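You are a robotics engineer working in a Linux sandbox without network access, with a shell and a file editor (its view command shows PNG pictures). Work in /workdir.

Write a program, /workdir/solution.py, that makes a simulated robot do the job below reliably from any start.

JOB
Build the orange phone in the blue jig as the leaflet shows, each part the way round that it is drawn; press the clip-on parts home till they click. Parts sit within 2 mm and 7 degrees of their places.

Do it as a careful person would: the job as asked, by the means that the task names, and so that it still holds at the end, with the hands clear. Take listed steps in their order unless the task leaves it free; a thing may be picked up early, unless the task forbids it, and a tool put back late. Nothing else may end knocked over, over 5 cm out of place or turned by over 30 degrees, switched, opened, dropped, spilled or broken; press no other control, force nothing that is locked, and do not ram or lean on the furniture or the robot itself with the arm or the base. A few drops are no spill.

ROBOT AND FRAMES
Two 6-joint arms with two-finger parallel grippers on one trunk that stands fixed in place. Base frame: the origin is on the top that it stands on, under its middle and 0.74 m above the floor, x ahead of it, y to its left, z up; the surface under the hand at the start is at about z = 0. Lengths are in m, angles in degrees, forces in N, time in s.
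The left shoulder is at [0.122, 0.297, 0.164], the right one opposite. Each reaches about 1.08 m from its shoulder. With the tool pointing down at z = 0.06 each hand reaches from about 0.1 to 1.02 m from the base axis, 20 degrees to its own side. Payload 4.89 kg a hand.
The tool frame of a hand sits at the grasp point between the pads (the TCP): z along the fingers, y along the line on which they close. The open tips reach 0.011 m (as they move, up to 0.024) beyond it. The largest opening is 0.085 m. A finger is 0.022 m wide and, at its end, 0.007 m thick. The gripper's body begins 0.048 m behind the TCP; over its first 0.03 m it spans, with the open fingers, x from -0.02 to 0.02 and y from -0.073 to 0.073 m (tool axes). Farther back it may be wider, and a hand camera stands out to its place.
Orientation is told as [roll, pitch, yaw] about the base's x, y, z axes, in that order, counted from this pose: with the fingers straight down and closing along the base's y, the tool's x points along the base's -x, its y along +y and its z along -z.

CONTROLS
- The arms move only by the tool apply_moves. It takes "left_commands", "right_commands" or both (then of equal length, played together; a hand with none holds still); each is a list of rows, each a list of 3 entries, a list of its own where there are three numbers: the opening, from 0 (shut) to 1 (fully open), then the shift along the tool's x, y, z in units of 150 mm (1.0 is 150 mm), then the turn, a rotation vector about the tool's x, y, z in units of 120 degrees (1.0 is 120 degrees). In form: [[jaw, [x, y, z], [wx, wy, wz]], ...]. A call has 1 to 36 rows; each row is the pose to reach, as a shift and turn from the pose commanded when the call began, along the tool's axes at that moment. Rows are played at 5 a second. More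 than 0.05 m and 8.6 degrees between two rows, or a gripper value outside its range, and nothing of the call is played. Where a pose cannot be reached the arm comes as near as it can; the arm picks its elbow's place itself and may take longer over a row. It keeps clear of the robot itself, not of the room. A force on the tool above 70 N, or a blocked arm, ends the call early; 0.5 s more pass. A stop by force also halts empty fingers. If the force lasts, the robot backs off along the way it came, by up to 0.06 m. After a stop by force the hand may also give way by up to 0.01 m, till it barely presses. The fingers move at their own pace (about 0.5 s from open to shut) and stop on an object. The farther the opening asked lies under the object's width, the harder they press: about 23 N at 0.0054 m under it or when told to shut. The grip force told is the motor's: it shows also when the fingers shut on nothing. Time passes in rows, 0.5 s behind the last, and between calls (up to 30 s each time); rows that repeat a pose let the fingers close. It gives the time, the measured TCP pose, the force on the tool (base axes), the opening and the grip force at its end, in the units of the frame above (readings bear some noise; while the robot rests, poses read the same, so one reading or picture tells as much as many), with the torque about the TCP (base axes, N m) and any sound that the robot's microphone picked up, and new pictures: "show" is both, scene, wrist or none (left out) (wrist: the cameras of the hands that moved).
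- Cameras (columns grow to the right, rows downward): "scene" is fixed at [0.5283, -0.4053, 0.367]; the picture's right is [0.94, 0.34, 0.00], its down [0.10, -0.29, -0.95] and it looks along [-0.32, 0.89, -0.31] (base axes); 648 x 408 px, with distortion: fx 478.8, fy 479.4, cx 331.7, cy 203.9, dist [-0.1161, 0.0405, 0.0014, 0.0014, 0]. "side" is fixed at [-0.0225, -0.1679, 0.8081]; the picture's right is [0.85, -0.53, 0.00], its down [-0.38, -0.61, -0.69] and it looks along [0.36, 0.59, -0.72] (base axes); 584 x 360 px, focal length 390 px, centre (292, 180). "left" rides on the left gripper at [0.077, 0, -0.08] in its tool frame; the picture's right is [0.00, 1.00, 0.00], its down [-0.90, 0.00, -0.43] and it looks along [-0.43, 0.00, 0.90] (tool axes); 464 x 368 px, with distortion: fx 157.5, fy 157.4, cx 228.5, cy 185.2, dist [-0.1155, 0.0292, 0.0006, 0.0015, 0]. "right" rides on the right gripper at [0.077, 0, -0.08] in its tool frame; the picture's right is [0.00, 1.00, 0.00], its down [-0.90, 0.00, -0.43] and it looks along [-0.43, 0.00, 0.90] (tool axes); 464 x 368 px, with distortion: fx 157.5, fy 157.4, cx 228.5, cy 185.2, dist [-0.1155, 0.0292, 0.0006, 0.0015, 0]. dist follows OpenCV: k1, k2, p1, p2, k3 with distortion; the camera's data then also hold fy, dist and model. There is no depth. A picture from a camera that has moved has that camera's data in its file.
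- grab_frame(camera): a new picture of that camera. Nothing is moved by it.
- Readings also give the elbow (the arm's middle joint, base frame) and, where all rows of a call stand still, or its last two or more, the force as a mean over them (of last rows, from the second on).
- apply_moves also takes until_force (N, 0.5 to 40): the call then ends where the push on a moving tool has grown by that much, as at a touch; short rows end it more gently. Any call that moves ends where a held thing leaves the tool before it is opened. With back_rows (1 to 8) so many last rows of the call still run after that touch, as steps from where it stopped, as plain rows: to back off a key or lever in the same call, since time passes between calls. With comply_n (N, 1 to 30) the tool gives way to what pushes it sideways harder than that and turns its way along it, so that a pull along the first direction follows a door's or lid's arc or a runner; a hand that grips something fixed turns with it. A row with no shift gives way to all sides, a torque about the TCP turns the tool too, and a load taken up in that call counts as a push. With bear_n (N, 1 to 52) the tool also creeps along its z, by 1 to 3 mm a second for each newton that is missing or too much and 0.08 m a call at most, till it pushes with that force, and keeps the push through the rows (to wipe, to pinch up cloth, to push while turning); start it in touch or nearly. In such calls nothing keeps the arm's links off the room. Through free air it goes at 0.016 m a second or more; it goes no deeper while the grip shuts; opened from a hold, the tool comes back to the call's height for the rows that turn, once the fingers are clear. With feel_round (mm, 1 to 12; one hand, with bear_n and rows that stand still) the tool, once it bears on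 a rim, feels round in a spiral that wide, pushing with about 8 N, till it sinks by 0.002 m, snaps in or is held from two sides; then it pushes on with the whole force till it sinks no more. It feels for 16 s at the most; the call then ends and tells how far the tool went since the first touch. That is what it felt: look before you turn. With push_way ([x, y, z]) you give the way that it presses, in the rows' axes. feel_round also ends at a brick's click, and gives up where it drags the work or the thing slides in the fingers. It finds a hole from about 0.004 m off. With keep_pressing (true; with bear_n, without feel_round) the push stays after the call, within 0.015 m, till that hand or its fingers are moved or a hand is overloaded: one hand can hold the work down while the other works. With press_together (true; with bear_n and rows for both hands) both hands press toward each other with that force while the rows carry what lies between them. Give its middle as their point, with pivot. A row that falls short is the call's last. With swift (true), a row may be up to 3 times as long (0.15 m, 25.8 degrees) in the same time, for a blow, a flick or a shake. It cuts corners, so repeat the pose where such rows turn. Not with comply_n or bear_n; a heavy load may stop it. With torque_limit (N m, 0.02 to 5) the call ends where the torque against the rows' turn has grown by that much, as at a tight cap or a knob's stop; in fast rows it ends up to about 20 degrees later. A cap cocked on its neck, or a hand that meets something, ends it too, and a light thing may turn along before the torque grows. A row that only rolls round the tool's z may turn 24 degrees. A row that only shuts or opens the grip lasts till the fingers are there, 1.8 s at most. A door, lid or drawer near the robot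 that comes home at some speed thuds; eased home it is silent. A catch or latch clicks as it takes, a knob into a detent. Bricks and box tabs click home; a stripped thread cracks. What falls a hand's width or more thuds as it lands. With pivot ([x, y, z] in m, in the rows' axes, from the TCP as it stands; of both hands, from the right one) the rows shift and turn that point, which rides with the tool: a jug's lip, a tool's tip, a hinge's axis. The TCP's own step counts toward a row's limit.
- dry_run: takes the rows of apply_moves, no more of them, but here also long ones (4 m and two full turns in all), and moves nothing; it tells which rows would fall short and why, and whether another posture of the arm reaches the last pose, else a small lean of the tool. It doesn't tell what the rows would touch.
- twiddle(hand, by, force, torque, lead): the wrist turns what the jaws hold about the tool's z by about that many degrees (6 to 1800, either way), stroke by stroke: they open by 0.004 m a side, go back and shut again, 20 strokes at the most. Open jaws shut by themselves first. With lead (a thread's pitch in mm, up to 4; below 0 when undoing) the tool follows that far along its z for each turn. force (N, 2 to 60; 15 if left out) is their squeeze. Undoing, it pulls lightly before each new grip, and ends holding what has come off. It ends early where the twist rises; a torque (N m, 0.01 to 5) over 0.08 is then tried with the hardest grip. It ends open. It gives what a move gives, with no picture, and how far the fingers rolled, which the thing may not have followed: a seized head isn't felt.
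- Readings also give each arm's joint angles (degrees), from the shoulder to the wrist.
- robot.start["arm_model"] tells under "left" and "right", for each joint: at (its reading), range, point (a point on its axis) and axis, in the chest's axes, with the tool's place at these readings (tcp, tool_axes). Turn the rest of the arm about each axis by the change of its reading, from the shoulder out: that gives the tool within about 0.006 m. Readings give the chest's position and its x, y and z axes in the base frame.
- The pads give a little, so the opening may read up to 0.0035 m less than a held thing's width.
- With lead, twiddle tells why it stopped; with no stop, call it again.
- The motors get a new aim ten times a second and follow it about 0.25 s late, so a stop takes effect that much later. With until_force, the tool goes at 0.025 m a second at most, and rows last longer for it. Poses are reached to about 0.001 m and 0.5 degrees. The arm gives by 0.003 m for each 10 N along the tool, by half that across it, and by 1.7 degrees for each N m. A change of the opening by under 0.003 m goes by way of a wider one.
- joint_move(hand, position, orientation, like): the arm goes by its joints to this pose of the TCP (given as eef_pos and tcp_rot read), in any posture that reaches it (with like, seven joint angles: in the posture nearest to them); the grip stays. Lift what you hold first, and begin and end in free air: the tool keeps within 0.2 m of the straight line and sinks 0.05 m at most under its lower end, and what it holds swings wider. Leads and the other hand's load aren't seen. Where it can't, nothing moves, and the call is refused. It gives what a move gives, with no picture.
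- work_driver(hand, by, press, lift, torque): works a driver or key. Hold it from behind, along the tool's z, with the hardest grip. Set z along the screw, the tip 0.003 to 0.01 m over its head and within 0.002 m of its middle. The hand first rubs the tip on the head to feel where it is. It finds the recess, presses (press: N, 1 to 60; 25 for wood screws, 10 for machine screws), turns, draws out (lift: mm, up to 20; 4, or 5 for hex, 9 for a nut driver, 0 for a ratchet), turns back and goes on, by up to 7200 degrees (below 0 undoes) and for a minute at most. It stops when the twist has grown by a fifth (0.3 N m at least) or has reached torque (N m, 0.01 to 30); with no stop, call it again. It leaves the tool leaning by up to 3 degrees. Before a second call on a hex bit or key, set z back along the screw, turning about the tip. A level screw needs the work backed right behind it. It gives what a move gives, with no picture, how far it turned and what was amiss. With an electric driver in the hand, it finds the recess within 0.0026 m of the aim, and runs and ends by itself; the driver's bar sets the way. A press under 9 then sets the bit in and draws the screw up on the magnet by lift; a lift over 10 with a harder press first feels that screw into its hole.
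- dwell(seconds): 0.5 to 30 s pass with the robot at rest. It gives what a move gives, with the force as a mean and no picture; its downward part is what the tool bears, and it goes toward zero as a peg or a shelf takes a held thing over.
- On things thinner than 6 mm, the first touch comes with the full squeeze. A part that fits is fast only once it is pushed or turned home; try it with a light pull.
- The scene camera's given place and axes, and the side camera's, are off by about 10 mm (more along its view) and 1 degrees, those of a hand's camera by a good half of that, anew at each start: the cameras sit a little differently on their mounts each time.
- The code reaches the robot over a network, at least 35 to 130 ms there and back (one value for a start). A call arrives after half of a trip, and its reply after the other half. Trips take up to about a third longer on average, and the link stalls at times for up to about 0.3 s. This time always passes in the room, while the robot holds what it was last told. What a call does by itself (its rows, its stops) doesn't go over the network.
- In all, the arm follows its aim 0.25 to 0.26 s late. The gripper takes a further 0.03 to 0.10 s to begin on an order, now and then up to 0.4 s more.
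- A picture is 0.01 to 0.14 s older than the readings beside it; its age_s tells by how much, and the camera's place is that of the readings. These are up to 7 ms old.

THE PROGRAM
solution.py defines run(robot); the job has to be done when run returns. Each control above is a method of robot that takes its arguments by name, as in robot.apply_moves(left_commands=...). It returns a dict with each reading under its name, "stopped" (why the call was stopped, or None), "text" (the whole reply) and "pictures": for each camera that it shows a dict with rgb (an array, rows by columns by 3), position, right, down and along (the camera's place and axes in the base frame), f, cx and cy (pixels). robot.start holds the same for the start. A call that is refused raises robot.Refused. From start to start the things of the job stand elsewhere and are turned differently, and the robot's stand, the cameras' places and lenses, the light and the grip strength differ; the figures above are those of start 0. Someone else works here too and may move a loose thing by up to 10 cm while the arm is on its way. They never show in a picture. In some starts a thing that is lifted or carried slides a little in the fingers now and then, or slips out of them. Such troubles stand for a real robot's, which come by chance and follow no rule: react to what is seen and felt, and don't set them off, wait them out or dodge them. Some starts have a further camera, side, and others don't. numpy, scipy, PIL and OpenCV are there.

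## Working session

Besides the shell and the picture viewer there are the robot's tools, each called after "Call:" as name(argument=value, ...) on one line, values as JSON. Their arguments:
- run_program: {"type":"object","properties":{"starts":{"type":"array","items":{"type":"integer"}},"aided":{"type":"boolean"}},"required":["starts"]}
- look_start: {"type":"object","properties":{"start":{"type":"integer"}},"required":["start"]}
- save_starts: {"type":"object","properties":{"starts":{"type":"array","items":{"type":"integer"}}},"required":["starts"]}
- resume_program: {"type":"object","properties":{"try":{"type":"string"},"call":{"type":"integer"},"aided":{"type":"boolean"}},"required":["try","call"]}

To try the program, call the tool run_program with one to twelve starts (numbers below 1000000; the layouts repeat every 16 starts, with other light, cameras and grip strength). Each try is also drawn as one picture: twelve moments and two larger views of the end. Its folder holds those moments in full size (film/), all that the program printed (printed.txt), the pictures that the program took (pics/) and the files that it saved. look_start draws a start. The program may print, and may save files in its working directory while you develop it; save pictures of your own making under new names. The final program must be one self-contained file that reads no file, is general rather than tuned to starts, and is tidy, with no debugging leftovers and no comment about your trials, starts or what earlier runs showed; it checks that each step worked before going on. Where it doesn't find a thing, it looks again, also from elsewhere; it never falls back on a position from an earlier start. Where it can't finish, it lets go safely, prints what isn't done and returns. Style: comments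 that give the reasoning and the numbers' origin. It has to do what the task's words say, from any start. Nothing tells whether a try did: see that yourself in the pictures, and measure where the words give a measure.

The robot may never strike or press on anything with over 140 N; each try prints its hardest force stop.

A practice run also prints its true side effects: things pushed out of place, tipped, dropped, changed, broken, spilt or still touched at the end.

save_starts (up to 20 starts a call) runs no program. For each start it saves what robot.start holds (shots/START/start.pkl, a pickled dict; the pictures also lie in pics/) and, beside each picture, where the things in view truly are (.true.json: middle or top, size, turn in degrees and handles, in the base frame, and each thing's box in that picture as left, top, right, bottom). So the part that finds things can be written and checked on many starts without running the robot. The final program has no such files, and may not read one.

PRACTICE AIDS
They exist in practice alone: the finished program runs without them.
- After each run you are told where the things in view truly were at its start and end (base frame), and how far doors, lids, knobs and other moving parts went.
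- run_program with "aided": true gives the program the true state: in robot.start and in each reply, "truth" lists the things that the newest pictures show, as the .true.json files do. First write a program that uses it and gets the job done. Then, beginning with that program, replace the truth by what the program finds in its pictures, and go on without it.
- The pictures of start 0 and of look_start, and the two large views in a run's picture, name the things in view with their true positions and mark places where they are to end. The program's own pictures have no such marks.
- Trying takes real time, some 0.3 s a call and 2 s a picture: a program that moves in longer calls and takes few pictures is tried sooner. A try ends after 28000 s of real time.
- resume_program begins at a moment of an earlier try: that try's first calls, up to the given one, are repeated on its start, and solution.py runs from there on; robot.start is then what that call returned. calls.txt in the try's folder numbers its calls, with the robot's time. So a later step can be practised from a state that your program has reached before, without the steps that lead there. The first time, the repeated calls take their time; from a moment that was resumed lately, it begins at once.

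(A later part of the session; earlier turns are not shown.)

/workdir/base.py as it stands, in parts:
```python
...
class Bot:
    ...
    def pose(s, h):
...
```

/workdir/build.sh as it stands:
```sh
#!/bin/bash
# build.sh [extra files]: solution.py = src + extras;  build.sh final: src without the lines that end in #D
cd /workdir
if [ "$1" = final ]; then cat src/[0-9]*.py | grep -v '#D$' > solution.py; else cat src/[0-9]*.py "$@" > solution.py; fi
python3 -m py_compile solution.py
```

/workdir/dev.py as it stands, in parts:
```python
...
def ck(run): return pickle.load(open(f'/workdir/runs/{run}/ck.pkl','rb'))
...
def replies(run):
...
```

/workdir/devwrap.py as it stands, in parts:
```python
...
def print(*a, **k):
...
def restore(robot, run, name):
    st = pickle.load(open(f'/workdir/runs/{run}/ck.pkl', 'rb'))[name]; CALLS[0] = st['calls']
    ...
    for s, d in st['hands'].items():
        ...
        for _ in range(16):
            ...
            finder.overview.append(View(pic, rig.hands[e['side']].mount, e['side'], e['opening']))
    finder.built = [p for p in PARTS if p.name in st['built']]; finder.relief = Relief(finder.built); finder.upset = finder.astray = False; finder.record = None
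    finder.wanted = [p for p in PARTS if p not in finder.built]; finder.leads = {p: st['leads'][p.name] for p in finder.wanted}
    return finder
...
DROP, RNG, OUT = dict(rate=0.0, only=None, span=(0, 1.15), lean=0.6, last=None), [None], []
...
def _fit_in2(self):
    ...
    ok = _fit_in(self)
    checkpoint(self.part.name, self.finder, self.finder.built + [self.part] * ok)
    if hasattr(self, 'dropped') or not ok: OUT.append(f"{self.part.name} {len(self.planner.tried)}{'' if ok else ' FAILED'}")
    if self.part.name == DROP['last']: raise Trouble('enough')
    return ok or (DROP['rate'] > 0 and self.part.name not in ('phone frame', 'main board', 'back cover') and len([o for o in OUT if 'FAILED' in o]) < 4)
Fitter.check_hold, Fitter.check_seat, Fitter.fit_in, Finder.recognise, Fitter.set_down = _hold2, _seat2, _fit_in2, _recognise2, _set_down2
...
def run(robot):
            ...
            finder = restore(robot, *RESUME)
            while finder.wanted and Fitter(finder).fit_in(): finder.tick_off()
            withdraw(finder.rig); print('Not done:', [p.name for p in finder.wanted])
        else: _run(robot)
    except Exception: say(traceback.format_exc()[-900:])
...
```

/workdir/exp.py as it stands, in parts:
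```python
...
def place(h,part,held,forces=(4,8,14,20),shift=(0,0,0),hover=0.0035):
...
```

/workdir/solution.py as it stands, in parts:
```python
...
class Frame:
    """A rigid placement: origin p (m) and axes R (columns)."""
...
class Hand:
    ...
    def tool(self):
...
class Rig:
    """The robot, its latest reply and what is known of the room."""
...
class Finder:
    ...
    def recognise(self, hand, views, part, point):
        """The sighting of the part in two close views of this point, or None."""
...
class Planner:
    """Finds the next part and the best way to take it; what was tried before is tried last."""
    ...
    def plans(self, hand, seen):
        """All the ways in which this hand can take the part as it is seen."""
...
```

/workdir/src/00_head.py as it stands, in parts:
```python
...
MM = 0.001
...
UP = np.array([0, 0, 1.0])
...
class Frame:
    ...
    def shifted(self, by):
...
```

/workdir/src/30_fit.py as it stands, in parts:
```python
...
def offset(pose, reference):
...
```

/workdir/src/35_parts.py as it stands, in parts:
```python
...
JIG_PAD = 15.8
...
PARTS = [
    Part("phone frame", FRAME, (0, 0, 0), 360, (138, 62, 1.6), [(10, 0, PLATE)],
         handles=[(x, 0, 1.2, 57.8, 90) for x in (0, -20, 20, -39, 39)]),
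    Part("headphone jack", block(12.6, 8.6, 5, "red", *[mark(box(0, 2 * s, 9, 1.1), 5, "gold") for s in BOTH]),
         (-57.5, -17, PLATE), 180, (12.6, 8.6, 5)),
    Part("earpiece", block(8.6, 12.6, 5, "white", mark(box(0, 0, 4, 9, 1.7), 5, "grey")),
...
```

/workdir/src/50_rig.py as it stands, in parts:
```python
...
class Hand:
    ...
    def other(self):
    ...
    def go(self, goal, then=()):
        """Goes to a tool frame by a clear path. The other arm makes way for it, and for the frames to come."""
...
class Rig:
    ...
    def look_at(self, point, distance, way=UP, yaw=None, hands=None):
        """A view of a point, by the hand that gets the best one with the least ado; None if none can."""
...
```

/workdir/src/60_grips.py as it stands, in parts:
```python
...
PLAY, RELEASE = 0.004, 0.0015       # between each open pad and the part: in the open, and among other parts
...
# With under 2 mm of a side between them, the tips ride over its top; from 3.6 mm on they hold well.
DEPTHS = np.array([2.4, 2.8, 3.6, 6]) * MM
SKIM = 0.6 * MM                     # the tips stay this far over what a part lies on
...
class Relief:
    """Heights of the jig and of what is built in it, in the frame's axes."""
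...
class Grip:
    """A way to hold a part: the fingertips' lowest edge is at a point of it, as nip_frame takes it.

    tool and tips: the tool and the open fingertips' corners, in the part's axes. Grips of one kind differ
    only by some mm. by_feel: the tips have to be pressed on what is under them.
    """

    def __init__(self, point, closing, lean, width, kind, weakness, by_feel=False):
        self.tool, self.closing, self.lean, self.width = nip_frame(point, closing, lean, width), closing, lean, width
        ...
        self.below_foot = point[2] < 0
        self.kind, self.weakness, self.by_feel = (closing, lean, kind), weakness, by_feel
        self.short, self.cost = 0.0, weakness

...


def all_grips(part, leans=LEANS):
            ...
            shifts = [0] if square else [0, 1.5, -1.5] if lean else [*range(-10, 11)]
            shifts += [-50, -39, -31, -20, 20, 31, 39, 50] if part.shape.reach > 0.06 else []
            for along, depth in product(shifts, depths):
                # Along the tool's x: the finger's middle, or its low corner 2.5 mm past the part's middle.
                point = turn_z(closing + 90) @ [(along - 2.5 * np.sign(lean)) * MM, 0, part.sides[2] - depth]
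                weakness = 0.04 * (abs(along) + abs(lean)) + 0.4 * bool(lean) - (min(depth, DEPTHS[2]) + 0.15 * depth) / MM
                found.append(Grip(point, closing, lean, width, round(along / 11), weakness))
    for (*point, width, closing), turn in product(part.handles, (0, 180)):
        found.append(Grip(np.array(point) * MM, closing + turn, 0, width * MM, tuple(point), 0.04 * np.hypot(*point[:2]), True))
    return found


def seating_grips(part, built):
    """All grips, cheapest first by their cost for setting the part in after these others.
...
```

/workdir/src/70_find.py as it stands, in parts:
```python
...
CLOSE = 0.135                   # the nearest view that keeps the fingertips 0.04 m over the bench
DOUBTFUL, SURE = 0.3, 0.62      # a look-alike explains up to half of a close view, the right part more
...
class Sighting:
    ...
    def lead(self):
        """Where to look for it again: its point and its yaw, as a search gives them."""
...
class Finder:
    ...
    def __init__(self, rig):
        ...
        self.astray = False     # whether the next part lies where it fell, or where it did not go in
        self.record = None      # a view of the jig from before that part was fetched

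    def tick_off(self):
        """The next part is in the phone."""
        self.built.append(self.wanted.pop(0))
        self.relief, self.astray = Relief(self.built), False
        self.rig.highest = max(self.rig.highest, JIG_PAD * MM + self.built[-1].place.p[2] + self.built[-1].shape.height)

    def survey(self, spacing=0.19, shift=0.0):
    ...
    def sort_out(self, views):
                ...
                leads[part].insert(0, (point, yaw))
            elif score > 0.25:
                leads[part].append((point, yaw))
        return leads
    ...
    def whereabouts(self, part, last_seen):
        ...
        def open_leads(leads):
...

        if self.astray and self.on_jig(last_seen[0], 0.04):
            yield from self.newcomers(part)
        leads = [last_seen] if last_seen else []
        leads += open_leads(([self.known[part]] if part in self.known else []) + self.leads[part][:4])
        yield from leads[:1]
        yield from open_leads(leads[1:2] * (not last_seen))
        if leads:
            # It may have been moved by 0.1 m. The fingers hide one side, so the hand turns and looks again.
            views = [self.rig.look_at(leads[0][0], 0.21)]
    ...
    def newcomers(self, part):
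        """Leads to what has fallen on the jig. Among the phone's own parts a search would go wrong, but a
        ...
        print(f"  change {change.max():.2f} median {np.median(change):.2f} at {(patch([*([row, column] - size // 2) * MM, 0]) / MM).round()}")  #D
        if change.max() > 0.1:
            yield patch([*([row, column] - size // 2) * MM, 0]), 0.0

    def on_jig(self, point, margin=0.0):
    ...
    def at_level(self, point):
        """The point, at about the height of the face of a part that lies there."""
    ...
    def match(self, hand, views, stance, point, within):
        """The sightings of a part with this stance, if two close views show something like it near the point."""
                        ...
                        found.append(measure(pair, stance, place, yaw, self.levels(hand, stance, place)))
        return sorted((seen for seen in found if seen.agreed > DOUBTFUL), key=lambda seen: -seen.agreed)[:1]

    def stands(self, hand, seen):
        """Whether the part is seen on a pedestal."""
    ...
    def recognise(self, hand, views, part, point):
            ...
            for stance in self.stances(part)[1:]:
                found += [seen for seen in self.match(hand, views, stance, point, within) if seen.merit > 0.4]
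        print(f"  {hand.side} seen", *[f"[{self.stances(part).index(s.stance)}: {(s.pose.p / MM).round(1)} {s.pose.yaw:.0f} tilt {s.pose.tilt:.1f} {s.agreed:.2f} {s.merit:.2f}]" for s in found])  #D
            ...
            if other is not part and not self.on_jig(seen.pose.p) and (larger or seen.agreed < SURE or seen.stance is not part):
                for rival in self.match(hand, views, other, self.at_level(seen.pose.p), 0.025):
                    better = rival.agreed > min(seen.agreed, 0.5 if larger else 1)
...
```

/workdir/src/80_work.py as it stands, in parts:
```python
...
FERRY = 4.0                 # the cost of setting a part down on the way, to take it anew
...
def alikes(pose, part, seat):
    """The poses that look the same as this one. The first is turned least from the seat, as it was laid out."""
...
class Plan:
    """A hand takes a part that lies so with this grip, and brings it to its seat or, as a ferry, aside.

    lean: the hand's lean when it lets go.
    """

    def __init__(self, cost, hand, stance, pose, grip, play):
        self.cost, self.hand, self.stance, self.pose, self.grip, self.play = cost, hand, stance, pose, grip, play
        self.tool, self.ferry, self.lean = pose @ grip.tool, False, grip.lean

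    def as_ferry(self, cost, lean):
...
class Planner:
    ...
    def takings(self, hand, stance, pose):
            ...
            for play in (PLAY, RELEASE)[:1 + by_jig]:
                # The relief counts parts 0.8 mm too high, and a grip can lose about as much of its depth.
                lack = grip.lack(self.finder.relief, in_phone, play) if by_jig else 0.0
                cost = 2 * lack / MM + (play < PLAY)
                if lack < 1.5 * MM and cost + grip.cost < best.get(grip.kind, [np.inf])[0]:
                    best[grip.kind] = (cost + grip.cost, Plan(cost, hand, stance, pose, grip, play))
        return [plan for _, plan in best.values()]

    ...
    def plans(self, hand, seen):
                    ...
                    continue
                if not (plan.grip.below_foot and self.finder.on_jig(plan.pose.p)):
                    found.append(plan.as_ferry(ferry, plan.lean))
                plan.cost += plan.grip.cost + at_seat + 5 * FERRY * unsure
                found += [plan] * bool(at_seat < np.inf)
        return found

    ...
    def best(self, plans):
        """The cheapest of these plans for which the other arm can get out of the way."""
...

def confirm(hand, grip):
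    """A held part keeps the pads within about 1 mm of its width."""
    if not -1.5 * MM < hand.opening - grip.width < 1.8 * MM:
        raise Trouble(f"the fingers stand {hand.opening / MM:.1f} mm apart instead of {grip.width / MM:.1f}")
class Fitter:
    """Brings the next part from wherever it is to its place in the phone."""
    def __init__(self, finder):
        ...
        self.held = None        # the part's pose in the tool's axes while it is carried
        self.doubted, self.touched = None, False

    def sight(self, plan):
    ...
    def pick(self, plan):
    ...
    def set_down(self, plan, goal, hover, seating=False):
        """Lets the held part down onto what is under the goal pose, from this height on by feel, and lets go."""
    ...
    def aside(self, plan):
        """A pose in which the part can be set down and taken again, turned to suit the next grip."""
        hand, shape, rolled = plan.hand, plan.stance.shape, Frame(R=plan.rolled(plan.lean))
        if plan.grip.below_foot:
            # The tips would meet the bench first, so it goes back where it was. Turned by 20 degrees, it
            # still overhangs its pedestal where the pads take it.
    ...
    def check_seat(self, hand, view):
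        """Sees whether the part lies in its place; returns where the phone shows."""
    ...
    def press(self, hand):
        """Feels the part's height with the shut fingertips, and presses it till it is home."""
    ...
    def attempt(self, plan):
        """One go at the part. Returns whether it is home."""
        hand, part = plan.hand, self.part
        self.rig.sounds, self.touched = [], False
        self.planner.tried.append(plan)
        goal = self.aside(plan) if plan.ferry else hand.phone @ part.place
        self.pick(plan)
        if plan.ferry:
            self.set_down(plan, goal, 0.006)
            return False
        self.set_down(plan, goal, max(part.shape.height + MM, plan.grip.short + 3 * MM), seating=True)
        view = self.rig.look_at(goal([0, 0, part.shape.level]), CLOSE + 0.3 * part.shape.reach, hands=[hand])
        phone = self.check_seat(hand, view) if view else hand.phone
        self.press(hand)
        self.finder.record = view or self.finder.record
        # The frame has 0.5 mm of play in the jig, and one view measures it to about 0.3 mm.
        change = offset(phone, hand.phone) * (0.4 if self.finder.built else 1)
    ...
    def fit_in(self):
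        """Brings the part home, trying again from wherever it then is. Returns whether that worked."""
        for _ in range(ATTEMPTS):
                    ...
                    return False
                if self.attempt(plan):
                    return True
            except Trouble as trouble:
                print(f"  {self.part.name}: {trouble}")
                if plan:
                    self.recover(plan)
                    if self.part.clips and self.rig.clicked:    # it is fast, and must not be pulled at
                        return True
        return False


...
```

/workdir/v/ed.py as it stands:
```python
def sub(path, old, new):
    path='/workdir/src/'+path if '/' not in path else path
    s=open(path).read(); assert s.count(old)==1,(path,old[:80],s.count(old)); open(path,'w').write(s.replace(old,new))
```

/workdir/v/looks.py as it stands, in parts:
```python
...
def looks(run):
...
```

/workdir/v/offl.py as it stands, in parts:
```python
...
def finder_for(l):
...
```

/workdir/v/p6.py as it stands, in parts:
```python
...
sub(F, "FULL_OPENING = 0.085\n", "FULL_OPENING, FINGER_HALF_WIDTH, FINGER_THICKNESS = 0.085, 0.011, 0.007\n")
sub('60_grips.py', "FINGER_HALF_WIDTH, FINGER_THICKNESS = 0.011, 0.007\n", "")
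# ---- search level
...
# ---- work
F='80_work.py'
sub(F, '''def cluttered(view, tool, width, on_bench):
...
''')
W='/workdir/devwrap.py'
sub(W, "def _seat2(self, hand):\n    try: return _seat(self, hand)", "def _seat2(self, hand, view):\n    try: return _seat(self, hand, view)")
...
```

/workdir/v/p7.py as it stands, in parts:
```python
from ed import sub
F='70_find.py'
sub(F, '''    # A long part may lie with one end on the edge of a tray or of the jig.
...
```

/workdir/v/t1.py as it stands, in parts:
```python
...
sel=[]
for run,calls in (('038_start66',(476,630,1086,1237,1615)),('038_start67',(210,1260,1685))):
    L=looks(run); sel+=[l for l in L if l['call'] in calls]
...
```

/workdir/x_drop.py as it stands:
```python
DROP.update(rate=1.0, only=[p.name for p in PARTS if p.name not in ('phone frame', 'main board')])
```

```bash
cd /workdir/v; python3 - <<'E'
from ed import sub
sub('60_grips.py', "DEPTHS = np.array([2.4, 2.8, 3.6, 6]) * MM", "DEPTHS = np.array([2.8, 3.6, 6]) * MM")
sub('70_find.py', """        if self.astray and self.on_jig(last_seen[0], 0.04):
            yield from self.newcomers(part)
        leads = [last_seen] if last_seen else []
        leads += open_leads(([self.known[part]] if part in self.known else []) + self.leads[part][:4])
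        yield from leads[:1]
        yield from open_leads(leads[1:2] * (not last_seen))
""", """        leads = [last_seen] if last_seen else []
        leads += open_leads(([self.known[part]] if part in self.known else []) + self.leads[part][:4])
        if last_seen and self.on_jig(last_seen[0], 0.04):
            yield from self.newcomers(part)
        yield from open_leads(lead for lead in leads[:1 if last_seen else 2] if not (last_seen and self.on_jig(lead[0])))
""")
sub('70_find.py', """        if change.max() > 0.1:
""", """        if change.max() > 0.15:      # shadows and glints stay under this
""")
sub('70_find.py', """            elif score > 0.25:
""", """            elif score > 0.18:
""")
sub('70_find.py', """        self.relief, self.astray = Relief(self.built), False
""", """        self.relief, self.astray = Relief(self.built), False
        self.record = self.rig.look_at(self.jig.p, 0.2, hands=[hand]) or self.record
""")
sub('70_find.py', '''    def tick_off(self):
        """The next part is in the phone."""''', '''    def tick_off(self, hand):
        """This hand has put the next part in the phone."""''')
sub('70_find.py', "self.record = None      # a view of the jig from before that part was fetched", "self.record = None      # a view of the whole jig from before that part was fetched")
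sub('70_find.py', """        return sorted((seen for seen in found if seen.agreed > DOUBTFUL), key=lambda seen: -seen.agreed)[:1]""",
"""        return sorted((seen for seen in found if min(seen.agreed, seen.merit) > DOUBTFUL), key=lambda seen: -seen.agreed)[:1]""")
sub('70_find.py', "if seen.merit > 0.4]", "if seen.merit > 0.45]")
sub('70_find.py', "for rival in self.match(hand, views, other, self.at_level(seen.pose.p), 0.025):", "for rival in self.match(hand, views, other, self.at_level(seen.pose.p), max(0.025, other.shape.reach)):")

sub('80_work.py', """    lean: the hand's lean when it lets go.
    \"\"\"

    def __init__(self, cost, hand, stance, pose, grip, play):
        self.cost, self.hand, self.stance, self.pose, self.grip, self.play = cost, hand, stance, pose, grip, play
        self.tool, self.ferry, self.lean = pose @ grip.tool, False, grip.lean
""", """    lean: the hand's lean when it lets go. blind: the part is only hoped to stick up as far as this pose.
    \"\"\"

    def __init__(self, cost, hand, stance, pose, grip, play, blind):
        self.cost, self.hand, self.stance, self.pose, self.grip, self.play = cost, hand, stance, pose, grip, play
        self.tool, self.ferry, self.lean, self.blind = pose @ grip.tool, False, grip.lean, blind
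""")
sub('80_work.py', """                cost = 2 * lack / MM + (play < PLAY)
                if lack < 1.5 * MM and cost + grip.cost < best.get(grip.kind, [np.inf])[0]:
                    best[grip.kind] = (cost + grip.cost, Plan(cost, hand, stance, pose, grip, play))
""", """                # What lies against a wall or another part is often tilted, and stands higher than it seems.
                blind = lack > 1.5 * MM
                cost = (2 * FERRY + 0.5 * lack / MM if blind else 2 * lack / MM) + (play < PLAY)
                if not (blind and (grip.lean or grip.by_feel)) and cost + grip.cost < best.get(grip.kind, [np.inf])[0]:
                    plan = Plan(cost, hand, stance, pose.shifted(blind * lack * UP), grip, play, blind)
                    best[grip.kind] = (cost + grip.cost, plan)
""")
sub('80_work.py', """                found += [plan] * bool(at_seat < np.inf)
""", """                found += [plan] * bool(at_seat < np.inf and not plan.blind)
""")
sub('80_work.py', """                if not (plan.grip.below_foot and self.finder.on_jig(plan.pose.p)):
                    found.append(plan.as_ferry(ferry, plan.lean))
""", """                found.append(plan.as_ferry(ferry, plan.lean))
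""")
sub('80_work.py', """        if plan.grip.below_foot:
            # The tips would meet""", """        if plan.grip.below_foot and self.finder.stands(hand, plan):
            # The tips would meet""")
sub('80_work.py', """        confirm(hand, grip)
        start = hand.tool if grip.by_feel else down
""", """        if plan.ferry and self.finder.astray and grip.width < hand.opening < np.linalg.norm(plan.stance.sides[:2]):
            plan.grip = grip = copy(grip)       # it lay askew or on another side; for a ferry any hold will do
            grip.width = hand.opening
        confirm(hand, grip)
        start = hand.tool if grip.by_feel else down
""")
sub('80_work.py', """        self.rig.sounds, self.touched = [], False
        self.planner.tried.append(plan)
        goal = self.aside(plan) if plan.ferry else hand.phone @ part.place
        self.pick(plan)
        if plan.ferry:
            self.set_down(plan, goal, 0.006)
            return False
        self.set_down(plan, goal, max(part.shape.height + MM, plan.grip.short + 3 * MM), seating=True)
        view = self.rig.look_at(goal([0, 0, part.shape.level]), CLOSE + 0.3 * part.shape.reach, hands=[hand])
        phone = self.check_seat(hand, view) if view else hand.phone
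        self.press(hand)
        self.finder.record = view or self.finder.record
""", """        seat, self.rig.sounds, self.touched = hand.phone @ part.place, [], False
        off = offset(alikes(plan.pose, plan.stance, seat)[0], seat) * [1, 1, 0.5, 0, 0, part.shape.reach * bool(part.symmetry)]
        if plan.stance is not part or np.linalg.norm(off) > 1.5 * MM or self.judged:      # else it fell into its seat
            goal = self.aside(plan) if plan.ferry else seat
            self.planner.tried.append(plan)
            self.judged = False
            self.pick(plan)
            if plan.ferry:
                self.set_down(plan, goal, 0.006)
                return False
            self.set_down(plan, seat, max(part.shape.height + MM, plan.grip.short + 3 * MM), seating=True)
        self.judged = self.touched = True
        view = self.rig.look_at(seat([0, 0, part.shape.level]), CLOSE + 0.3 * part.shape.reach, hands=[hand])
        phone = self.check_seat(hand, view) if view else hand.phone
        self.press(hand)
""")
sub('80_work.py', """        self.doubted, self.touched = None, False
""", """        self.doubted = None     # a pose that the last look before the grip did not confirm
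        self.touched = False    # whether this attempt has come near enough to shift the part
        self.judged = False     # whether it has been checked in its seat since it was last taken
""")
sub('80_work.py', '''        """Brings the part home, trying again from wherever it then is. Returns whether that worked."""''',
 '''        """Brings the part home, trying again from wherever it then is. Returns the hand that did it, or None."""''')
sub('80_work.py', """                    return False
                if self.attempt(plan):
                    return True
""", """                    break
                if self.attempt(plan):
                    return plan.hand
""")
sub('80_work.py', """must not be pulled at
                        return True
        return False
""", """must not be pulled at
                        return plan.hand
        return None
""")
sub('80_work.py', """        while finder.wanted and Fitter(finder).fit_in():
            finder.tick_off()
""", """        while finder.wanted and (hand := Fitter(finder).fit_in()):
            finder.tick_off(hand)
""")
sub('/workdir/devwrap.py', "while finder.wanted and Fitter(finder).fit_in(): finder.tick_off()", "while finder.wanted and (hand := Fitter(finder).fit_in()): finder.tick_off(hand)")
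sub('/workdir/devwrap.py', "self.finder.built + [self.part] * ok)", "self.finder.built + [self.part] * bool(ok))")
sub('/workdir/devwrap.py', """    return ok or (DROP['rate'] > 0 and self.part.name not in ('phone frame', 'main board', 'back cover') and len([o for o in OUT if 'FAILED' in o]) < 4)""",
"""    return ok""")
sub('/workdir/devwrap.py', "finder.record = None\n", "finder.record = None; rig.highest = max([rig.highest] + [JIG_PAD * MM + p.place.p[2] + p.shape.height for p in finder.built])\n")
E
grep -n "def stands" -A4 ../src/70_find.py; grep -n "last_seen" ../src/*.py; sed -n 1,215p ../src/40_kin.py
```

```text
285:    def stands(self, hand, seen):
286-        """Whether the part is seen on a pedestal."""
287-        return abs(seen.pose.p[2] - hand.bench - PEDESTAL_TOP + seen.stance.shape.sag) < 0.2 * MM
288-
289-    def recognise(self, hand, views, part, point):
../src/70_find.py:212:    def whereabouts(self, part, last_seen):
../src/70_find.py:219:        leads = [last_seen] if last_seen else []
../src/70_find.py:221:        if last_seen and self.on_jig(last_seen[0], 0.04):
../src/70_find.py:223:        yield from open_leads(lead for lead in leads[:1 if last_seen else 2] if not (last_seen and self.on_jig(lead[0])))
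../src/70_find.py:230:        yield from open_leads(leads[1 if last_seen else 2:])
../src/80_work.py:81:        self.last_seen, self.tried = None, []
../src/80_work.py:185:            point, _ = self.last_seen = latest.lead
../src/80_work.py:191:        for point, yaw in self.finder.whereabouts(self.part, self.last_seen):
../src/80_work.py:313:        self.planner.last_seen = Sighting(plan.stance, plan.hand.tool @ self.held).lead
# ----------------------------------------------------------------------------------------------
# The arms' geometry, and paths that keep them clear of the room and of each other
# ----------------------------------------------------------------------------------------------
# Link sizes are those of robot.start["arm_model"]; the right arm mirrors the left one in y.
SHOULDER = np.array([0.06, 0.42, 0.164])
UPPER_ARM, FOREARM, WRIST_LINK, TOOL_LENGTH = 0.425, 0.392, 0.100, 0.242
UPPER_OFFSET, FOREARM_OFFSET, TOOL_OFFSET = 0.138, 0.007, 0.134
SIDE = {"left": 1.0, "right": -1.0}
OTHER = {"left": "right", "right": "left"}
DOWN = np.diag([-1.0, 1.0, -1.0])                 # the tool's axes at roll = pitch = yaw = 0
CAMERA_ON_TOOL, PLUG_ON_TOOL = (0.08, 0, -0.092), (-0.052, 0, -0.095)      # their housings' middles
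MARGIN = 0.008                                    # least gap between the arm's hull and anything else
SHY = 0.014                                       # the robot itself refuses to come nearer to its own body


def hand_hull(opening, load=()):
    """Balls (x, y, z, radius; tool axes) that cover a hand and what it holds."""
    # Toward its own body the robot reckons with the open linkage at any opening, as dry_run tells.
    reckoned = [[0, s * 0.07, -0.056, 0.02] for s in BOTH]
    body = [[0, 0, -0.135, 0.042], [0, 0, -0.10, 0.042], [0, 0, -0.065, 0.033], [0, 0.04, -0.08, 0.027],
            [0, -0.04, -0.08, 0.027], [*CAMERA_ON_TOOL, 0.022], [0.055, 0, -0.105, 0.015], [*PLUG_ON_TOOL, 0.025]]
    # The linkage spans 0.073 m a side when open and about 0.055 m when shut.
    finger, knuckle = opening / 2 + 0.005, 0.033 + 0.2 * opening
    fingers = [[0, s * y, z, r] for s in BOTH
               for y, z, r in ((finger, 0.005, 0.013), (finger + 0.006, -0.022, 0.018), (knuckle, -0.052, 0.023))]
    return np.array([*reckoned, *body, *fingers, *load])


def chain(points, radius, count):
    """Balls along the straight line between two points."""
    a, b = np.array(points, float)
    return [[*(a + t * (b - a)), radius] for t in np.linspace(0, 1, count)]


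# The mast between the arms as the fixed cameras show it: foot, plate, leaning pole and head.
MAST_BALLS = np.array(
    chain([(0, 0, 0.02), (0, 0, 0.06)], 0.055, 2) + chain([(-0.10, 0, 0.095), (0.072, 0, 0.095)], 0.028, 8)
    + chain([(0, 0, 0.11), (-0.16, 0, 0.75)], 0.02, 30) + chain([(-0.16, 0, 0.78), (-0.16, 0, 0.9)], 0.025, 4)
    + chain([(-0.13, -0.11, 0.9), (-0.13, 0.11, 0.9)], 0.06, 5))


def tool_frame(p, yaw, lean=(0, 0, 0)):
    """The tool at p pointing down with this yaw, then leaned by a rotation vector in its own axes."""
    return Frame(p, turn_z(yaw) @ DOWN @ turn_by(lean))


def posture(side, tools, hull=()):
    """Inverse kinematics of one arm, elbow up, for a list of tool frames.

    Returns the balls that cover the arm (poses x balls x 4), how many degrees are left to the
    nearest joint limit (below 0: out of reach), and heading and roll of the first and last joint.
    """
    mirror = np.array([1.0, SIDE[side], 1.0])
    p = np.array([t.p for t in tools]) * mirror
    R = np.array([t.R for t in tools]) * mirror[:, None] * mirror
    axis = R[:, :, 2]
    wrist = p - TOOL_LENGTH * axis
    out = wrist[:, :2] - SHOULDER[:2]
    distance = np.linalg.norm(out, axis=1)
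    heading = np.arctan2(out[:, 1], out[:, 0]) + np.arcsin(np.minimum(1, TOOL_OFFSET / distance))
    ahead = np.stack([np.cos(heading), np.sin(heading), 0 * heading], 1)
    outward = np.stack([-np.sin(heading), np.cos(heading), 0 * heading], 1)
    link = unit(np.cross(axis, outward))
    hub = wrist - WRIST_LINK * link
    reach, rise = np.sum((hub - SHOULDER) * ahead, 1), hub[:, 2] - SHOULDER[2]
    cosine = (reach ** 2 + rise ** 2 - UPPER_ARM ** 2 - FOREARM ** 2) / (2 * UPPER_ARM * FOREARM)
    bend = np.arccos(np.clip(cosine, -1, 1))
    lift = np.arctan2(reach, rise) - np.arctan2(FOREARM * np.sin(bend), UPPER_ARM + FOREARM * np.cos(bend))
    roll = np.degrees(np.arctan2(np.sum(axis * np.cross(link, R[:, :, 0]), 1), -np.sum(link * R[:, :, 0], 1)))
    # Bent by under 12 degrees the elbow is too near to stretched; past 159 the wrist nears the upper arm.
    slack = np.min([np.degrees(bend) - 12, 158.5 - np.degrees(bend), 174 - abs(roll),
                    165 - abs(np.degrees(heading)), 1000 * (distance - TOOL_OFFSET - 0.02)], 0)

    elbow = SHOULDER + UPPER_ARM * (np.sin(lift)[:, None] * ahead + np.cos(lift)[:, None] * [0, 0, 1])
    shoulder = SHOULDER + 0 * p
    fore = hub + (TOOL_OFFSET - FOREARM_OFFSET) * outward
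    tubes = [(shoulder - [0, 0, 0.13], shoulder + [0, 0, 0.01], 0.068, 3),
             (shoulder - 0.07 * outward, shoulder - 0.158 * outward, 0.062, 3),
             (shoulder - UPPER_OFFSET * outward, elbow - UPPER_OFFSET * outward, 0.054, 11),
             (elbow - 0.158 * outward, elbow, 0.062, 4),
             (elbow - FOREARM_OFFSET * outward, fore, 0.044, 11),
             (fore + 0.02 * outward, hub, 0.044, 5),
             (hub - 0.02 * link, wrist, 0.044, 4),
             (wrist - 0.02 * axis, wrist + 0.08 * axis, 0.044, 4)]
    balls = [np.c_[a + t * (b - a), np.full(len(p), r)] for a, b, r, n in tubes for t in np.linspace(0, 1, n)]
    balls += [np.c_[p + R @ ball[:3], np.full(len(p), ball[3])] for ball in hull]
    return np.stack(balls, 1) * [*mirror, 1], slack, np.degrees(heading), roll


# Among an arm's balls: its base, base to upper arm, wrist and hand, the linkage as the robot reckons it.
BASE, TRUNK, HAND, RECKONED = slice(0, 3), slice(0, 17), slice(37, None), slice(45, 47)


def ball_gap(a, b):
    """Least gap between two sets of balls, for each pose of the first."""
    squares = sum((a[..., :, None, axis] - b[..., None, :, axis]) ** 2 for axis in range(3))
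    return (np.sqrt(squares) - a[..., :, None, 3] - b[..., None, :, 3]).min((-1, -2))


class Room:
    """What stands in the arms' way: convex solids, each a list of planes (outward normal, offset)."""

    def __init__(self):
        self.solids = {}

    def put(self, name, frame, planes):
        normals = unit(np.array([n for n, _ in planes], float)) @ frame.R.T
        points = frame([point for _, point in planes])
        self.solids[name] = (normals, np.sum(normals * points, 1))

    def hides(self, eye, point):
        """Whether a solid stands between the eye and the point, or round the point."""
        ray = np.linspace(eye, point, 30)
        return any(np.all(ray @ normals.T < offsets - 0.01, 1).any() for normals, offsets in self.solids.values())

    def gap(self, balls):
        moving = np.delete(balls, np.r_[BASE, RECKONED], 1)
        gap = np.minimum(ball_gap(moving, MAST_BALLS), ball_gap(balls[:, HAND], balls[:, TRUNK]) - SHY)
        for normals, offsets in self.solids.values():
            outside = (moving[..., :3] @ normals.T - offsets).max(-1) - moving[..., 3]
            gap = np.minimum(gap, outside.min(1))
        return gap


def lean_of(tool):
    """The tool's lean, as tool_frame takes it."""
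    tilt = np.cross([0, 0, -1], tool.R[:, 2])
    return np.degrees(np.arcsin(np.linalg.norm(tilt))) * tool.R.T @ tilt / (np.linalg.norm(tilt) + 1e-12)


def blend(side, start, goal, swing):
    """Tool frames from start to goal, at most 0.01 m and 2 degrees apart.

    The tool goes straight, or with swing in an arc round the shoulder. It turns the way that keeps
    the last joint within its range.
    """
    _, _, heading, roll = posture(side, [start, goal])
    leans = [lean_of(start), lean_of(goal)]
    yaw = SIDE[side] * (heading + roll)
    yaw += wrap(np.array([yaw_of(t.R @ turn_by(-lean) @ DOWN) for t, lean in zip((start, goal), leans)]) - yaw)
    centre = SHOULDER[:2] * [1, SIDE[side]]
    ends = [complex(*(t.p[:2] - centre)) for t in (start, goal)]
    sweep = np.angle(ends[1] / ends[0])
    length = np.linalg.norm(goal.p - start.p) + swing * 0.5 * abs(sweep) * max(map(abs, ends))
    turn = abs(yaw[1] - yaw[0]) + np.linalg.norm(leans[1] - leans[0])
    frames = []
    for t in np.linspace(0, 1, 2 + int(max(length / 0.01, turn / 2))):
        p = start.p + t * (goal.p - start.p)
        if swing:
            z = ends[0] * np.exp(1j * sweep * t) * (1 + t * (abs(ends[1] / ends[0]) - 1))
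            p[:2] = centre + [z.real, z.imag]
        frames.append(tool_frame(p, yaw[0] + t * (yaw[1] - yaw[0]), leans[0] + t * (leans[1] - leans[0])))
    return frames


def polar_tool(side, heading, reach, z, roll=0.0):
    """The upright tool for a heading of the first joint, a reach along it and a roll of the last."""
    c, s = np.cos(np.radians(heading)), np.sin(np.radians(heading))
    x, y = SHOULDER[0] + reach * c + TOOL_OFFSET * s, SHOULDER[1] + reach * s - TOOL_OFFSET * c
    return tool_frame([x, SIDE[side] * y, z], SIDE[side] * (heading + roll))


def clearance(room, side, tools, hull, other=None):
    """For each tool frame the arm's least gap to the room and the other arm; -1 where out of reach."""
    balls, slack, _, _ = posture(side, tools, hull)
    gap = room.gap(balls)
    if other is not None:
        gap = np.minimum(gap, ball_gap(balls[:, BASE.stop:], other) - SHY)
    return np.where(slack < 0, -1.0, gap)


def find_path(room, side, start, goal, hull, other):
    """A clear path as a list of tool frames, or None. It may be as tight as its own ends are."""
    ends = clearance(room, side, [start, goal], hull, other)
    if ends[1] < 0:
        return None

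    def leg(a, b):
        for swing in (False, True):
            frames = blend(side, a, b, swing)
            checked = frames[::-2]
            # Away from its ends the path keeps 0.02 m, since the arm lags and cuts corners.
            needed = np.min([np.full(len(checked), 0.02)] + [
                gap - 0.002 + 0.1 * np.maximum(0, np.linalg.norm([f.p - end.p for f in checked], axis=1) - 0.035)
                for gap, end in zip(np.maximum(ends, -0.05), (start, goal))], 0)
            if np.all(clearance(room, side, checked, hull, other) >= needed):
                return frames
        return None

    direct = leg(start, goal)
    if direct:
        return direct
    _, _, heading, roll = posture(side, [start, goal])
    low, lean = min(start.p[2], goal.p[2]), Frame(R=turn_by((lean_of(start) + lean_of(goal)) / 2))
    stops = [polar_tool(side, h, r, z, q) @ lean
             for h in np.linspace(heading.min() - 15, heading.max() + 15, 7) for r in (0.25, 0.35, 0.45, 0.55, 0.65)
             for z in (low, low + 0.1, 0.35, 0.5) for q in {roll[0], roll[1], roll.mean()}]
    stops += [end.shifted([dx, 0, dz]) for end in (start, goal) for dx in (0, -0.08) for dz in (0.05, 0.15, 0.3)]
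    stops = [s for s, gap in zip(stops, clearance(room, side, stops, hull, other)) if gap > 0.02]
    stops.sort(key=lambda s: np.linalg.norm(s.p - start.p) + np.linalg.norm(s.p - goal.p))
    outward, inward = [], []
    for stop in stops[:80]:
        first, last = leg(start, stop), leg(stop, goal)
        if first and last:
            return first + last[1:]
        outward += [first] * bool(first)
        inward += [last] * bool(last)
    for first in outward[::max(1, len(outward) // 8)]:
        for last in inward[::max(1, len(inward) // 8)]:
            middle = leg(first[-1], last[0])
            if middle:
                return first + middle[1:] + last[1:]
    return None
```

```bash
cd /workdir; echo "DROP.update(rate=0.12, span=(0, 0.85))" > x_drop.py; ./build.sh devwrap.py x_drop.py; python3 -m pyflakes solution.py 2>&1 | head; cat fake.py | head -60; cd v; cat > t6.py <<'E'
from offl import *
for run,call in (('038_start66',476),('038_start66',630),('038_start66',1086),('038_start67',1685)):
    l=[l for l in looks(run) if l['call']==call][0]; f,h=finder_for(l)
    class Rob: start=replies(run)[call-1][3]; Refused=Exception
    rig=Rig(Rob); rig.room=f.rig.room; f.rig=rig
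    st=ck(run)['jig']
    for s,d in st['hands'].items(): rig.hands[s].bench=d['bench']; rig.hands[s].phone=Frame(*d['phone'])
    hand=rig.hands[l['side']]; f.astray=True
    seen=f.recognise(hand,l['views'],l['part'],l['point']); P=Planner(f)
    t=time.time(); plans=sorted(P.plans(hand,seen),key=lambda p:p.cost)
    for p in plans[:4]: print(l['name'],p.grip.closing,p.grip.lean,p.lean,p.play,p.blind,p.ferry,p.grip.by_feel,round(p.cost,1),(p.tool.p*1e3).round(1),round(time.time()-t,1))
    p=plans[0]; seat=hand.phone@l['part'].place; print(offset(alikes(p.pose,p.stance,seat)[0],seat)*[1,1,.5,0,0,l['part'].shape.reach*bool(l['part'].symmetry)],f.stands(hand,p))
E
python3 t6.py 2>&1 | cut -c1-200
```

```text
python3.13: No module named pyflakes
from dev import *
class Fake:
    class Refused(Exception): pass
    def __init__(s,start): s.start=start; s.st=dict(start); s.calls=0; s.nrows=0
    def apply_moves(s,**kw):
        s.st=dict(s.st); s.calls+=1
        for side in SIDE:
            rows=kw.get(side+'_commands')
            if rows:
                s.nrows+=len(rows)
                T=Frame(s.st[side+'_eef_pos'],Rotation.from_euler('xyz',s.st[side+'_tcp_rot'],degrees=True).as_matrix()@DOWN)
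                last=Frame()
                for j,p,w in rows:
                    F=Frame(np.array(p)*.15,turn_by(np.array(w)*120)); d=last.inverse()@F; last=F
                    assert np.linalg.norm(d.p)<=0.05 and np.linalg.norm(turn_of(d.R))<=8.6
                T=T@F; s.st[side+'_eef_pos']=T.p; s.st[side+'_tcp_rot']=Rotation.from_matrix(T.R@DOWN).as_euler('xyz',degrees=True); s.st[side+'_gripper_width']=j*0.085
        s.st['stopped']=None; s.st['text']=''
        return s.st
  right seen [0: [ 331.6 -139.6    8. ] 0 tilt 0.0 0.56 0.49]
loudspeaker 90 0 0 0.004 True True False 14.1 [ 331.6 -140.6   45. ] 0.4
loudspeaker 270 0 0 0.004 True True False 14.1 [ 331.6 -140.6   45. ] 0.4
loudspeaker 180 0 0 0.004 True True False 14.3 [ 334.6 -139.6   45.4] 0.4
loudspeaker 90 0 0 0.004 True True False 14.3 [ 331.6 -145.6   45. ] 0.4
[-0.015  -0.0209  0.0005  0.      0.     -0.    ] False
  right seen [0: [ 318.4 -105.    19. ] -86 tilt 0.0 0.60 0.52]
port board 0 0 0 0.004 True True False 13.0 [ 318.4 -105.    48.6] 0.0
port board 180 0 0 0.004 True True False 13.0 [ 318.4 -105.    48.6] 0.0
port board 0 0 0 0.004 True True False 13.3 [ 312.4 -105.4   48.6] 0.0
port board 0 0 0 0.004 True True False 13.3 [ 324.4 -104.5   48.6] 0.0
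[-0.0087  0.0137  0.0026  0.      0.      0.001 ] False
  right seen [0: [ 334.4 -177.5    6. ] 78 tilt 0.0 0.45 0.67] [1: [ 334.4 -177.5    6. ] 78 tilt 0.0 0.45 0.67]
copper shield 270 0 0 0.004 False True False 2.7 [ 333.1 -183.4   31.3] 0.2
copper shield 90 0 0 0.004 False True False 2.7 [ 333.1 -183.4   31.3] 0.2
copper shield 270 0 0 0.004 False True False 3.0 [ 334.  -179.5   31.3] 0.2
copper shield 90 0 0 0.004 False True False 3.1 [ 334.  -179.5   31.3] 0.2
[ 0.0204 -0.1499 -0.0081  0.      0.     -0.0016] False
  right seen [2: [ 357.9 -170.4   -0.4] 3 tilt 0.0 0.51 0.55]
copper shield 180 0 48 0.004 False True False -10.2 [ 358.3 -177.4   26.6] 0.1
copper shield 180 0 48 0.004 False True False -5.2 [ 357.9 -171.4   32. ] 0.1
copper shield 0 48 -32 0.004 False True False -5.0 [ 358.6 -183.6   26.8] 0.1
copper shield 180 -32 48 0.004 False True False -4.6 [ 358.3 -178.    28.8] 0.1
[ 0.0442 -0.1422 -0.011   0.      0.      0.0125] False
```

```bash
cd /workdir/v; python3 - <<'E'
from ed import sub
sub('60_grips.py', """    only by some mm. by_feel: the tips have to be pressed on what is under them.
    \"\"\"

    def __init__(self, point, closing, lean, width, kind, weakness, by_feel=False):""", """    only by some mm. spare: how much of its depth it can lose. by_feel: the tips have to be pressed on what
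    is under them.
    \"\"\"

    def __init__(self, point, closing, lean, width, kind, weakness, spare=MM, by_feel=False):""")
sub('60_grips.py', "self.kind, self.weakness, self.by_feel = (closing, lean, kind), weakness, by_feel", "self.kind, self.weakness, self.spare, self.by_feel = (closing, lean, kind), weakness, spare, by_feel")
sub('60_grips.py', """            shifts += [-50, -39, -31, -20, 20, 31, 39, 50] if part.shape.reach > 0.06 else []
            for along, depth in product(shifts, depths):
""", """            shifts += [-50, -39, -31, -20, 20, 31, 39, 50] if part.shape.reach > 0.06 else []
            # In a tight spot, the outer 6 mm of a part will do.
            outer = round(part.sides[1 - closing // 90 % 2] / MM / 2) + 5
            ends = [outer, -outer] if 10 < outer < 32 and not (lean or square) else []
            for along, depth in product(shifts + ends, depths):
""")
sub('60_grips.py', """                found.append(Grip(point, closing, lean, width, round(along / 11), weakness))
""", """                found.append(Grip(point, closing, lean, width, round(along / 11), weakness + 3 * (along in ends), depth - 2.4 * MM))
""")
sub('60_grips.py', "0.04 * np.hypot(*point[:2]), True))", "0.04 * np.hypot(*point[:2]), by_feel=True))")
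sub('80_work.py', """                # The relief counts parts 0.8 mm too high, and a grip can lose about as much of its depth.
""", "")
sub('80_work.py', "blind = lack > 1.5 * MM", "blind = lack > grip.spare")
E
python3 t6.py 2>&1 | cut -c1-200; cat > t7.py <<'E'
import sys; sys.path.insert(0,'/workdir')
from dev import *
for i,p in enumerate(PARTS):
    G=seating_grips(p,PARTS[:i]); seen=[]; s=''
    for g in G:
        k=(g.closing%180,g.lean if g.closing<180 else -g.lean,g.by_feel)
        if k not in seen:
            seen.append(k); c=g.tips.mean(0)*1e3
            if len(seen)<=6: s+=f" | c{k[0]} l{k[1]}{'F'*g.by_feel} ({c[0]:.0f},{c[1]:.0f}) z{g.tips[:,2].min()*1e3:.1f} s{g.short*1e3:.1f} {g.cost:.1f}"
    print(p.name[:9],s)
E
python3 t7.py | cut -c1-260
```

```text
  right seen [0: [ 331.6 -139.6    8. ] 0 tilt 0.0 0.56 0.49]
loudspeaker 90 0 0 0.004 False True False 3.4 [ 331.6 -152.6   32.7] 0.5
loudspeaker 270 0 0 0.004 False True False 3.4 [ 331.6 -152.6   32.7] 0.5
loudspeaker 0 0 0 0.004 False True False 3.9 [ 331.6 -152.6   32.7] 0.5
loudspeaker 180 0 0 0.004 False True False 3.9 [ 331.6 -152.6   32.7] 0.5
[-0.015  -0.0209 -0.0057  0.      0.     -0.    ] False
  right seen [0: [ 318.4 -105.    19. ] -86 tilt 0.0 0.60 0.52]
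port board 0 0 0 0.004 True True False 13.0 [ 318.4 -105.    48.6] 0.0
port board 180 0 0 0.004 True True False 13.0 [ 318.4 -105.    48.6] 0.0
port board 0 0 0 0.004 True True False 13.3 [ 312.4 -105.4   48.6] 0.0
port board 0 0 0 0.004 True True False 13.3 [ 324.4 -104.5   48.6] 0.0
[-0.0087  0.0137  0.0026  0.      0.      0.001 ] False
  right seen [0: [ 334.4 -177.5    6. ] 78 tilt 0.0 0.45 0.67] [1: [ 334.4 -177.5    6. ] 78 tilt 0.0 0.45 0.67]
copper shield 270 0 0 0.004 False True False 2.7 [ 333.1 -183.4   31.3] 0.2
copper shield 90 0 0 0.004 False True False 2.7 [ 333.1 -183.4   31.3] 0.2
copper shield 270 0 0 0.004 False True False 3.0 [ 334.  -179.5   31.3] 0.2
copper shield 90 0 0 0.004 False True False 3.1 [ 334.  -179.5   31.3] 0.2
[ 0.0204 -0.1499 -0.0081  0.      0.     -0.0016] False
  right seen [2: [ 357.9 -170.4   -0.4] 3 tilt 0.0 0.51 0.55]
copper shield 180 0 48 0.004 False True False -10.2 [ 358.3 -177.4   26.6] 0.1
copper shield 180 0 48 0.004 False True False -5.2 [ 357.9 -171.4   32. ] 0.1
copper shield 0 48 -32 0.004 False True False -5.0 [ 358.6 -183.6   26.8] 0.1
copper shield 180 -32 48 0.004 False True False -4.6 [ 358.3 -178.    28.8] 0.1
[ 0.0442 -0.1422 -0.011   0.      0.      0.0125] False
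phone fra  | c90 l0 (0,0) z-4.4 s0.0 -6.9 | c90 l12 (-8,0) z-4.4 s0.0 -6.0 | c90 l-12 (8,0) z-4.4 s0.0 -6.0 | c90 l22 (-8,0) z-4.4 s0.0 -5.6 | c90 l-22 (8,0) z-4.4 s0.0 -5.6 | c90 l32 (-7,0) z-4.4 s0.0 -5.2
headphone  | c90 l0 (0,0) z0.6 s1.4 -4.2 | c0 l0 (0,9) z0.6 s1.4 -3.9 | c90 l12 (-8,0) z0.6 s1.6 -3.2 | c90 l-12 (8,0) z0.6 s1.6 -3.2 | c90 l22 (-8,0) z0.6 s1.7 -2.8 | c90 l-22 (8,0) z0.6 s1.7 -2.8
earpiece  | c0 l0 (0,0) z0.6 s1.4 -4.2 | c0 l12 (0,8) z0.6 s1.6 -3.2 | c0 l-12 (0,-7) z0.6 s1.6 -3.2 | c0 l22 (0,8) z0.6 s1.7 -2.8 | c0 l-22 (0,-8) z0.6 s1.7 -2.8 | c0 l32 (0,7) z0.6 s1.8 -2.3
selfie ca  | c0 l0 (0,0) z0.6 s1.4 -3.9 | c0 l12 (0,8) z1.1 s1.1 -2.6 | c0 l-12 (0,-8) z1.1 s1.1 -2.6 | c0 l22 (0,6) z0.6 s1.7 -2.4 | c0 l-22 (0,-8) z1.1 s1.2 -2.1 | c0 l32 (0,5) z0.6 s1.8 -1.9
vibration  | c0 l0 (0,-1) z0.4 s1.1 -3.4 | c0 l-12 (0,-7) z0.4 s1.1 -2.5 | c90 l-12 (7,0) z0.4 s1.2 -2.5 | c0 l12 (0,8) z0.4 s1.3 -2.5 | c90 l12 (-7,0) z0.6 s1.0 -2.4 | c0 l-22 (0,-6) z0.4 s1.1 -2.1
loudspeak  | c0 l0 (0,0) z0.6 s1.4 -4.2 | c90 l0 (0,0) z0.6 s1.4 -4.2 | c90 l-12 (7,0) z0.6 s1.6 -3.2 | c0 l12 (0,8) z1.4 s0.8 -2.8 | c0 l-12 (0,-8) z1.4 s0.8 -2.8 | c90 l12 (-8,0) z1.4 s0.8 -2.8
main boar  | c90 l0 (0,0) z-2.5 s0.8 -3.7 | c90 l12 (-8,0) z-2.5 s1.0 -2.7 | c90 l-12 (8,0) z-2.5 s1.0 -2.7 | c90 l22 (-8,0) z-2.5 s1.1 -2.2 | c90 l-22 (8,0) z-2.5 s1.1 -2.2 | c90 l32 (-7,0) z-2.5 s1.2 -1.7
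port boar  | c0 l12 (0,8) z-2.4 s0.9 -2.7 | c0 l-12 (0,-8) z-2.4 s0.9 -2.7 | c0 l22 (0,8) z-2.4 s1.0 -2.3 | c0 l-22 (0,-8) z-2.4 s1.0 -2.3 | c0 l0 (0,0) z-1.6 s1.9 -2.1 | c0 l32 (0,7) z-2.4 s1.1 -1.8
wide came  | c90 l0 (1,0) z0.6 s1.2 -3.4 | c90 l12 (-8,0) z0.6 s1.4 -2.4 | c90 l-12 (8,0) z0.6 s1.4 -2.4 | c0 l0 (0,0) z1.4 s1.5 -2.3 | c90 l22 (-8,0) z0.6 s1.5 -2.0 | c90 l-22 (8,0) z0.6 s1.5 -2.0
main came  | c0 l0 (0,2) z0.6 s2.2 -2.7 | c0 l12 (0,7) z0.6 s2.0 1.0 | c0 l-12 (0,-8) z0.6 s2.2 1.1 | c0 l22 (0,6) z0.6 s2.0 1.4 | c0 l-22 (0,-8) z0.6 s2.3 1.5 | c0 l32 (0,5) z0.6 s2.0 1.8
square sh  | c90 l0 (1,0) z0.3 s1.5 -3.2 | c90 l-12 (8,0) z0.3 s1.7 -2.3 | c90 l22 (-8,0) z0.3 s1.8 -1.8 | c90 l-22 (8,0) z0.3 s1.8 -1.8 | c90 l12 (-7,0) z0.6 s2.1 -1.6 | c90 l32 (-7,0) z0.3 s1.9 -1.3
card read  | c0 l0 (0,-8) z0.2 s1.6 -2.9 | c0 l-12 (0,-8) z0.2 s1.8 -2.2 | c0 l-22 (0,-9) z0.2 s1.9 -1.7 | c0 l32 (0,7) z0.2 s2.0 -1.2 | c0 l-32 (0,-8) z0.6 s1.6 -1.0 | c0 l42 (0,6) z0.2 s2.1 -0.8
copper sh  | c0 l0 (0,-10) z0.3 s2.6 -2.2 | c0 l-12 (0,-10) z0.3 s2.8 -1.5 | c0 l12 (0,7) z0.3 s2.9 -1.4 | c0 l22 (0,8) z0.3 s2.9 -1.1 | c0 l-22 (0,-9) z0.3 s2.9 -1.1 | c0 l32 (0,7) z0.3 s3.0 -0.6
battery  | c90 l0 (0,0) z-0.7 s0.7 -6.5 | c90 l12 (-8,0) z-0.7 s0.9 -5.5 | c90 l-12 (8,0) z-0.7 s0.9 -5.5 | c90 l22 (-8,0) z-0.7 s1.0 -5.0 | c90 l-22 (8,0) z-0.7 s1.0 -5.0 | c90 l32 (-7,0) z-0.7 s1.1 -4.5
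link stri  | c0 l0 (0,0) z-1.6 s4.9 -1.2 | c0 l0F (0,0) z0.0 s3.3 2.0 | c90 l0F (32,11) z0.0 s1.8 2.4
large bra  | c90 l0 (0,0) z0.6 s0.0 -7.2 | c90 l12 (-8,0) z0.6 s0.0 -6.4 | c90 l-12 (8,0) z0.6 s0.0 -6.4 | c90 l22 (-8,0) z0.6 s0.0 -6.0 | c90 l-22 (8,0) z0.6 s0.0 -6.0 | c90 l32 (-7,0) z0.6 s0.0 -5.6
small bra  | c90 l0 (0,0) z2.8 s0.0 -6.9 | c90 l12 (-8,0) z2.8 s0.0 -6.0 | c90 l-12 (8,0) z2.8 s0.0 -6.0 | c90 l-22 (6,0) z0.6 s0.2 -5.8 | c90 l22 (-8,0) z2.8 s0.0 -5.6 | c90 l-32 (5,0) z0.6 s0.0 -5.5
fingerpri  | c0 l0 (0,0) z0.3 s2.0 -2.9 | c90 l0 (0,0) z0.3 s2.0 -2.9 | c0 l12 (0,7) z0.3 s2.0 -2.0 | c0 l-12 (0,-7) z0.3 s2.0 -2.0 | c90 l12 (-7,0) z0.3 s2.0 -2.0 | c90 l-12 (7,0) z0.3 s2.0 -2.0
back cove  | c90 l0 (0,0) z4.5 s0.0 -7.4 | c90 l12 (-8,0) z4.5 s0.0 -6.5 | c90 l-12 (8,0) z4.5 s0.0 -6.5 | c90 l22 (-8,0) z4.5 s0.0 -6.1 | c90 l-22 (8,0) z4.5 s0.0 -6.1 | c90 l32 (-7,0) z4.5 s0.0 -5.7
camera co  | c0 l0 (0,0) z0.3 s1.9 -3.0 | c90 l0 (0,0) z0.3 s1.9 -3.0 | c90 l12 (-8,0) z0.3 s2.1 -2.0 | c90 l-12 (8,0) z0.3 s2.1 -2.0 | c0 l12 (0,8) z0.3 s2.1 -2.0 | c0 l-12 (0,-8) z0.3 s2.1 -2.0
```

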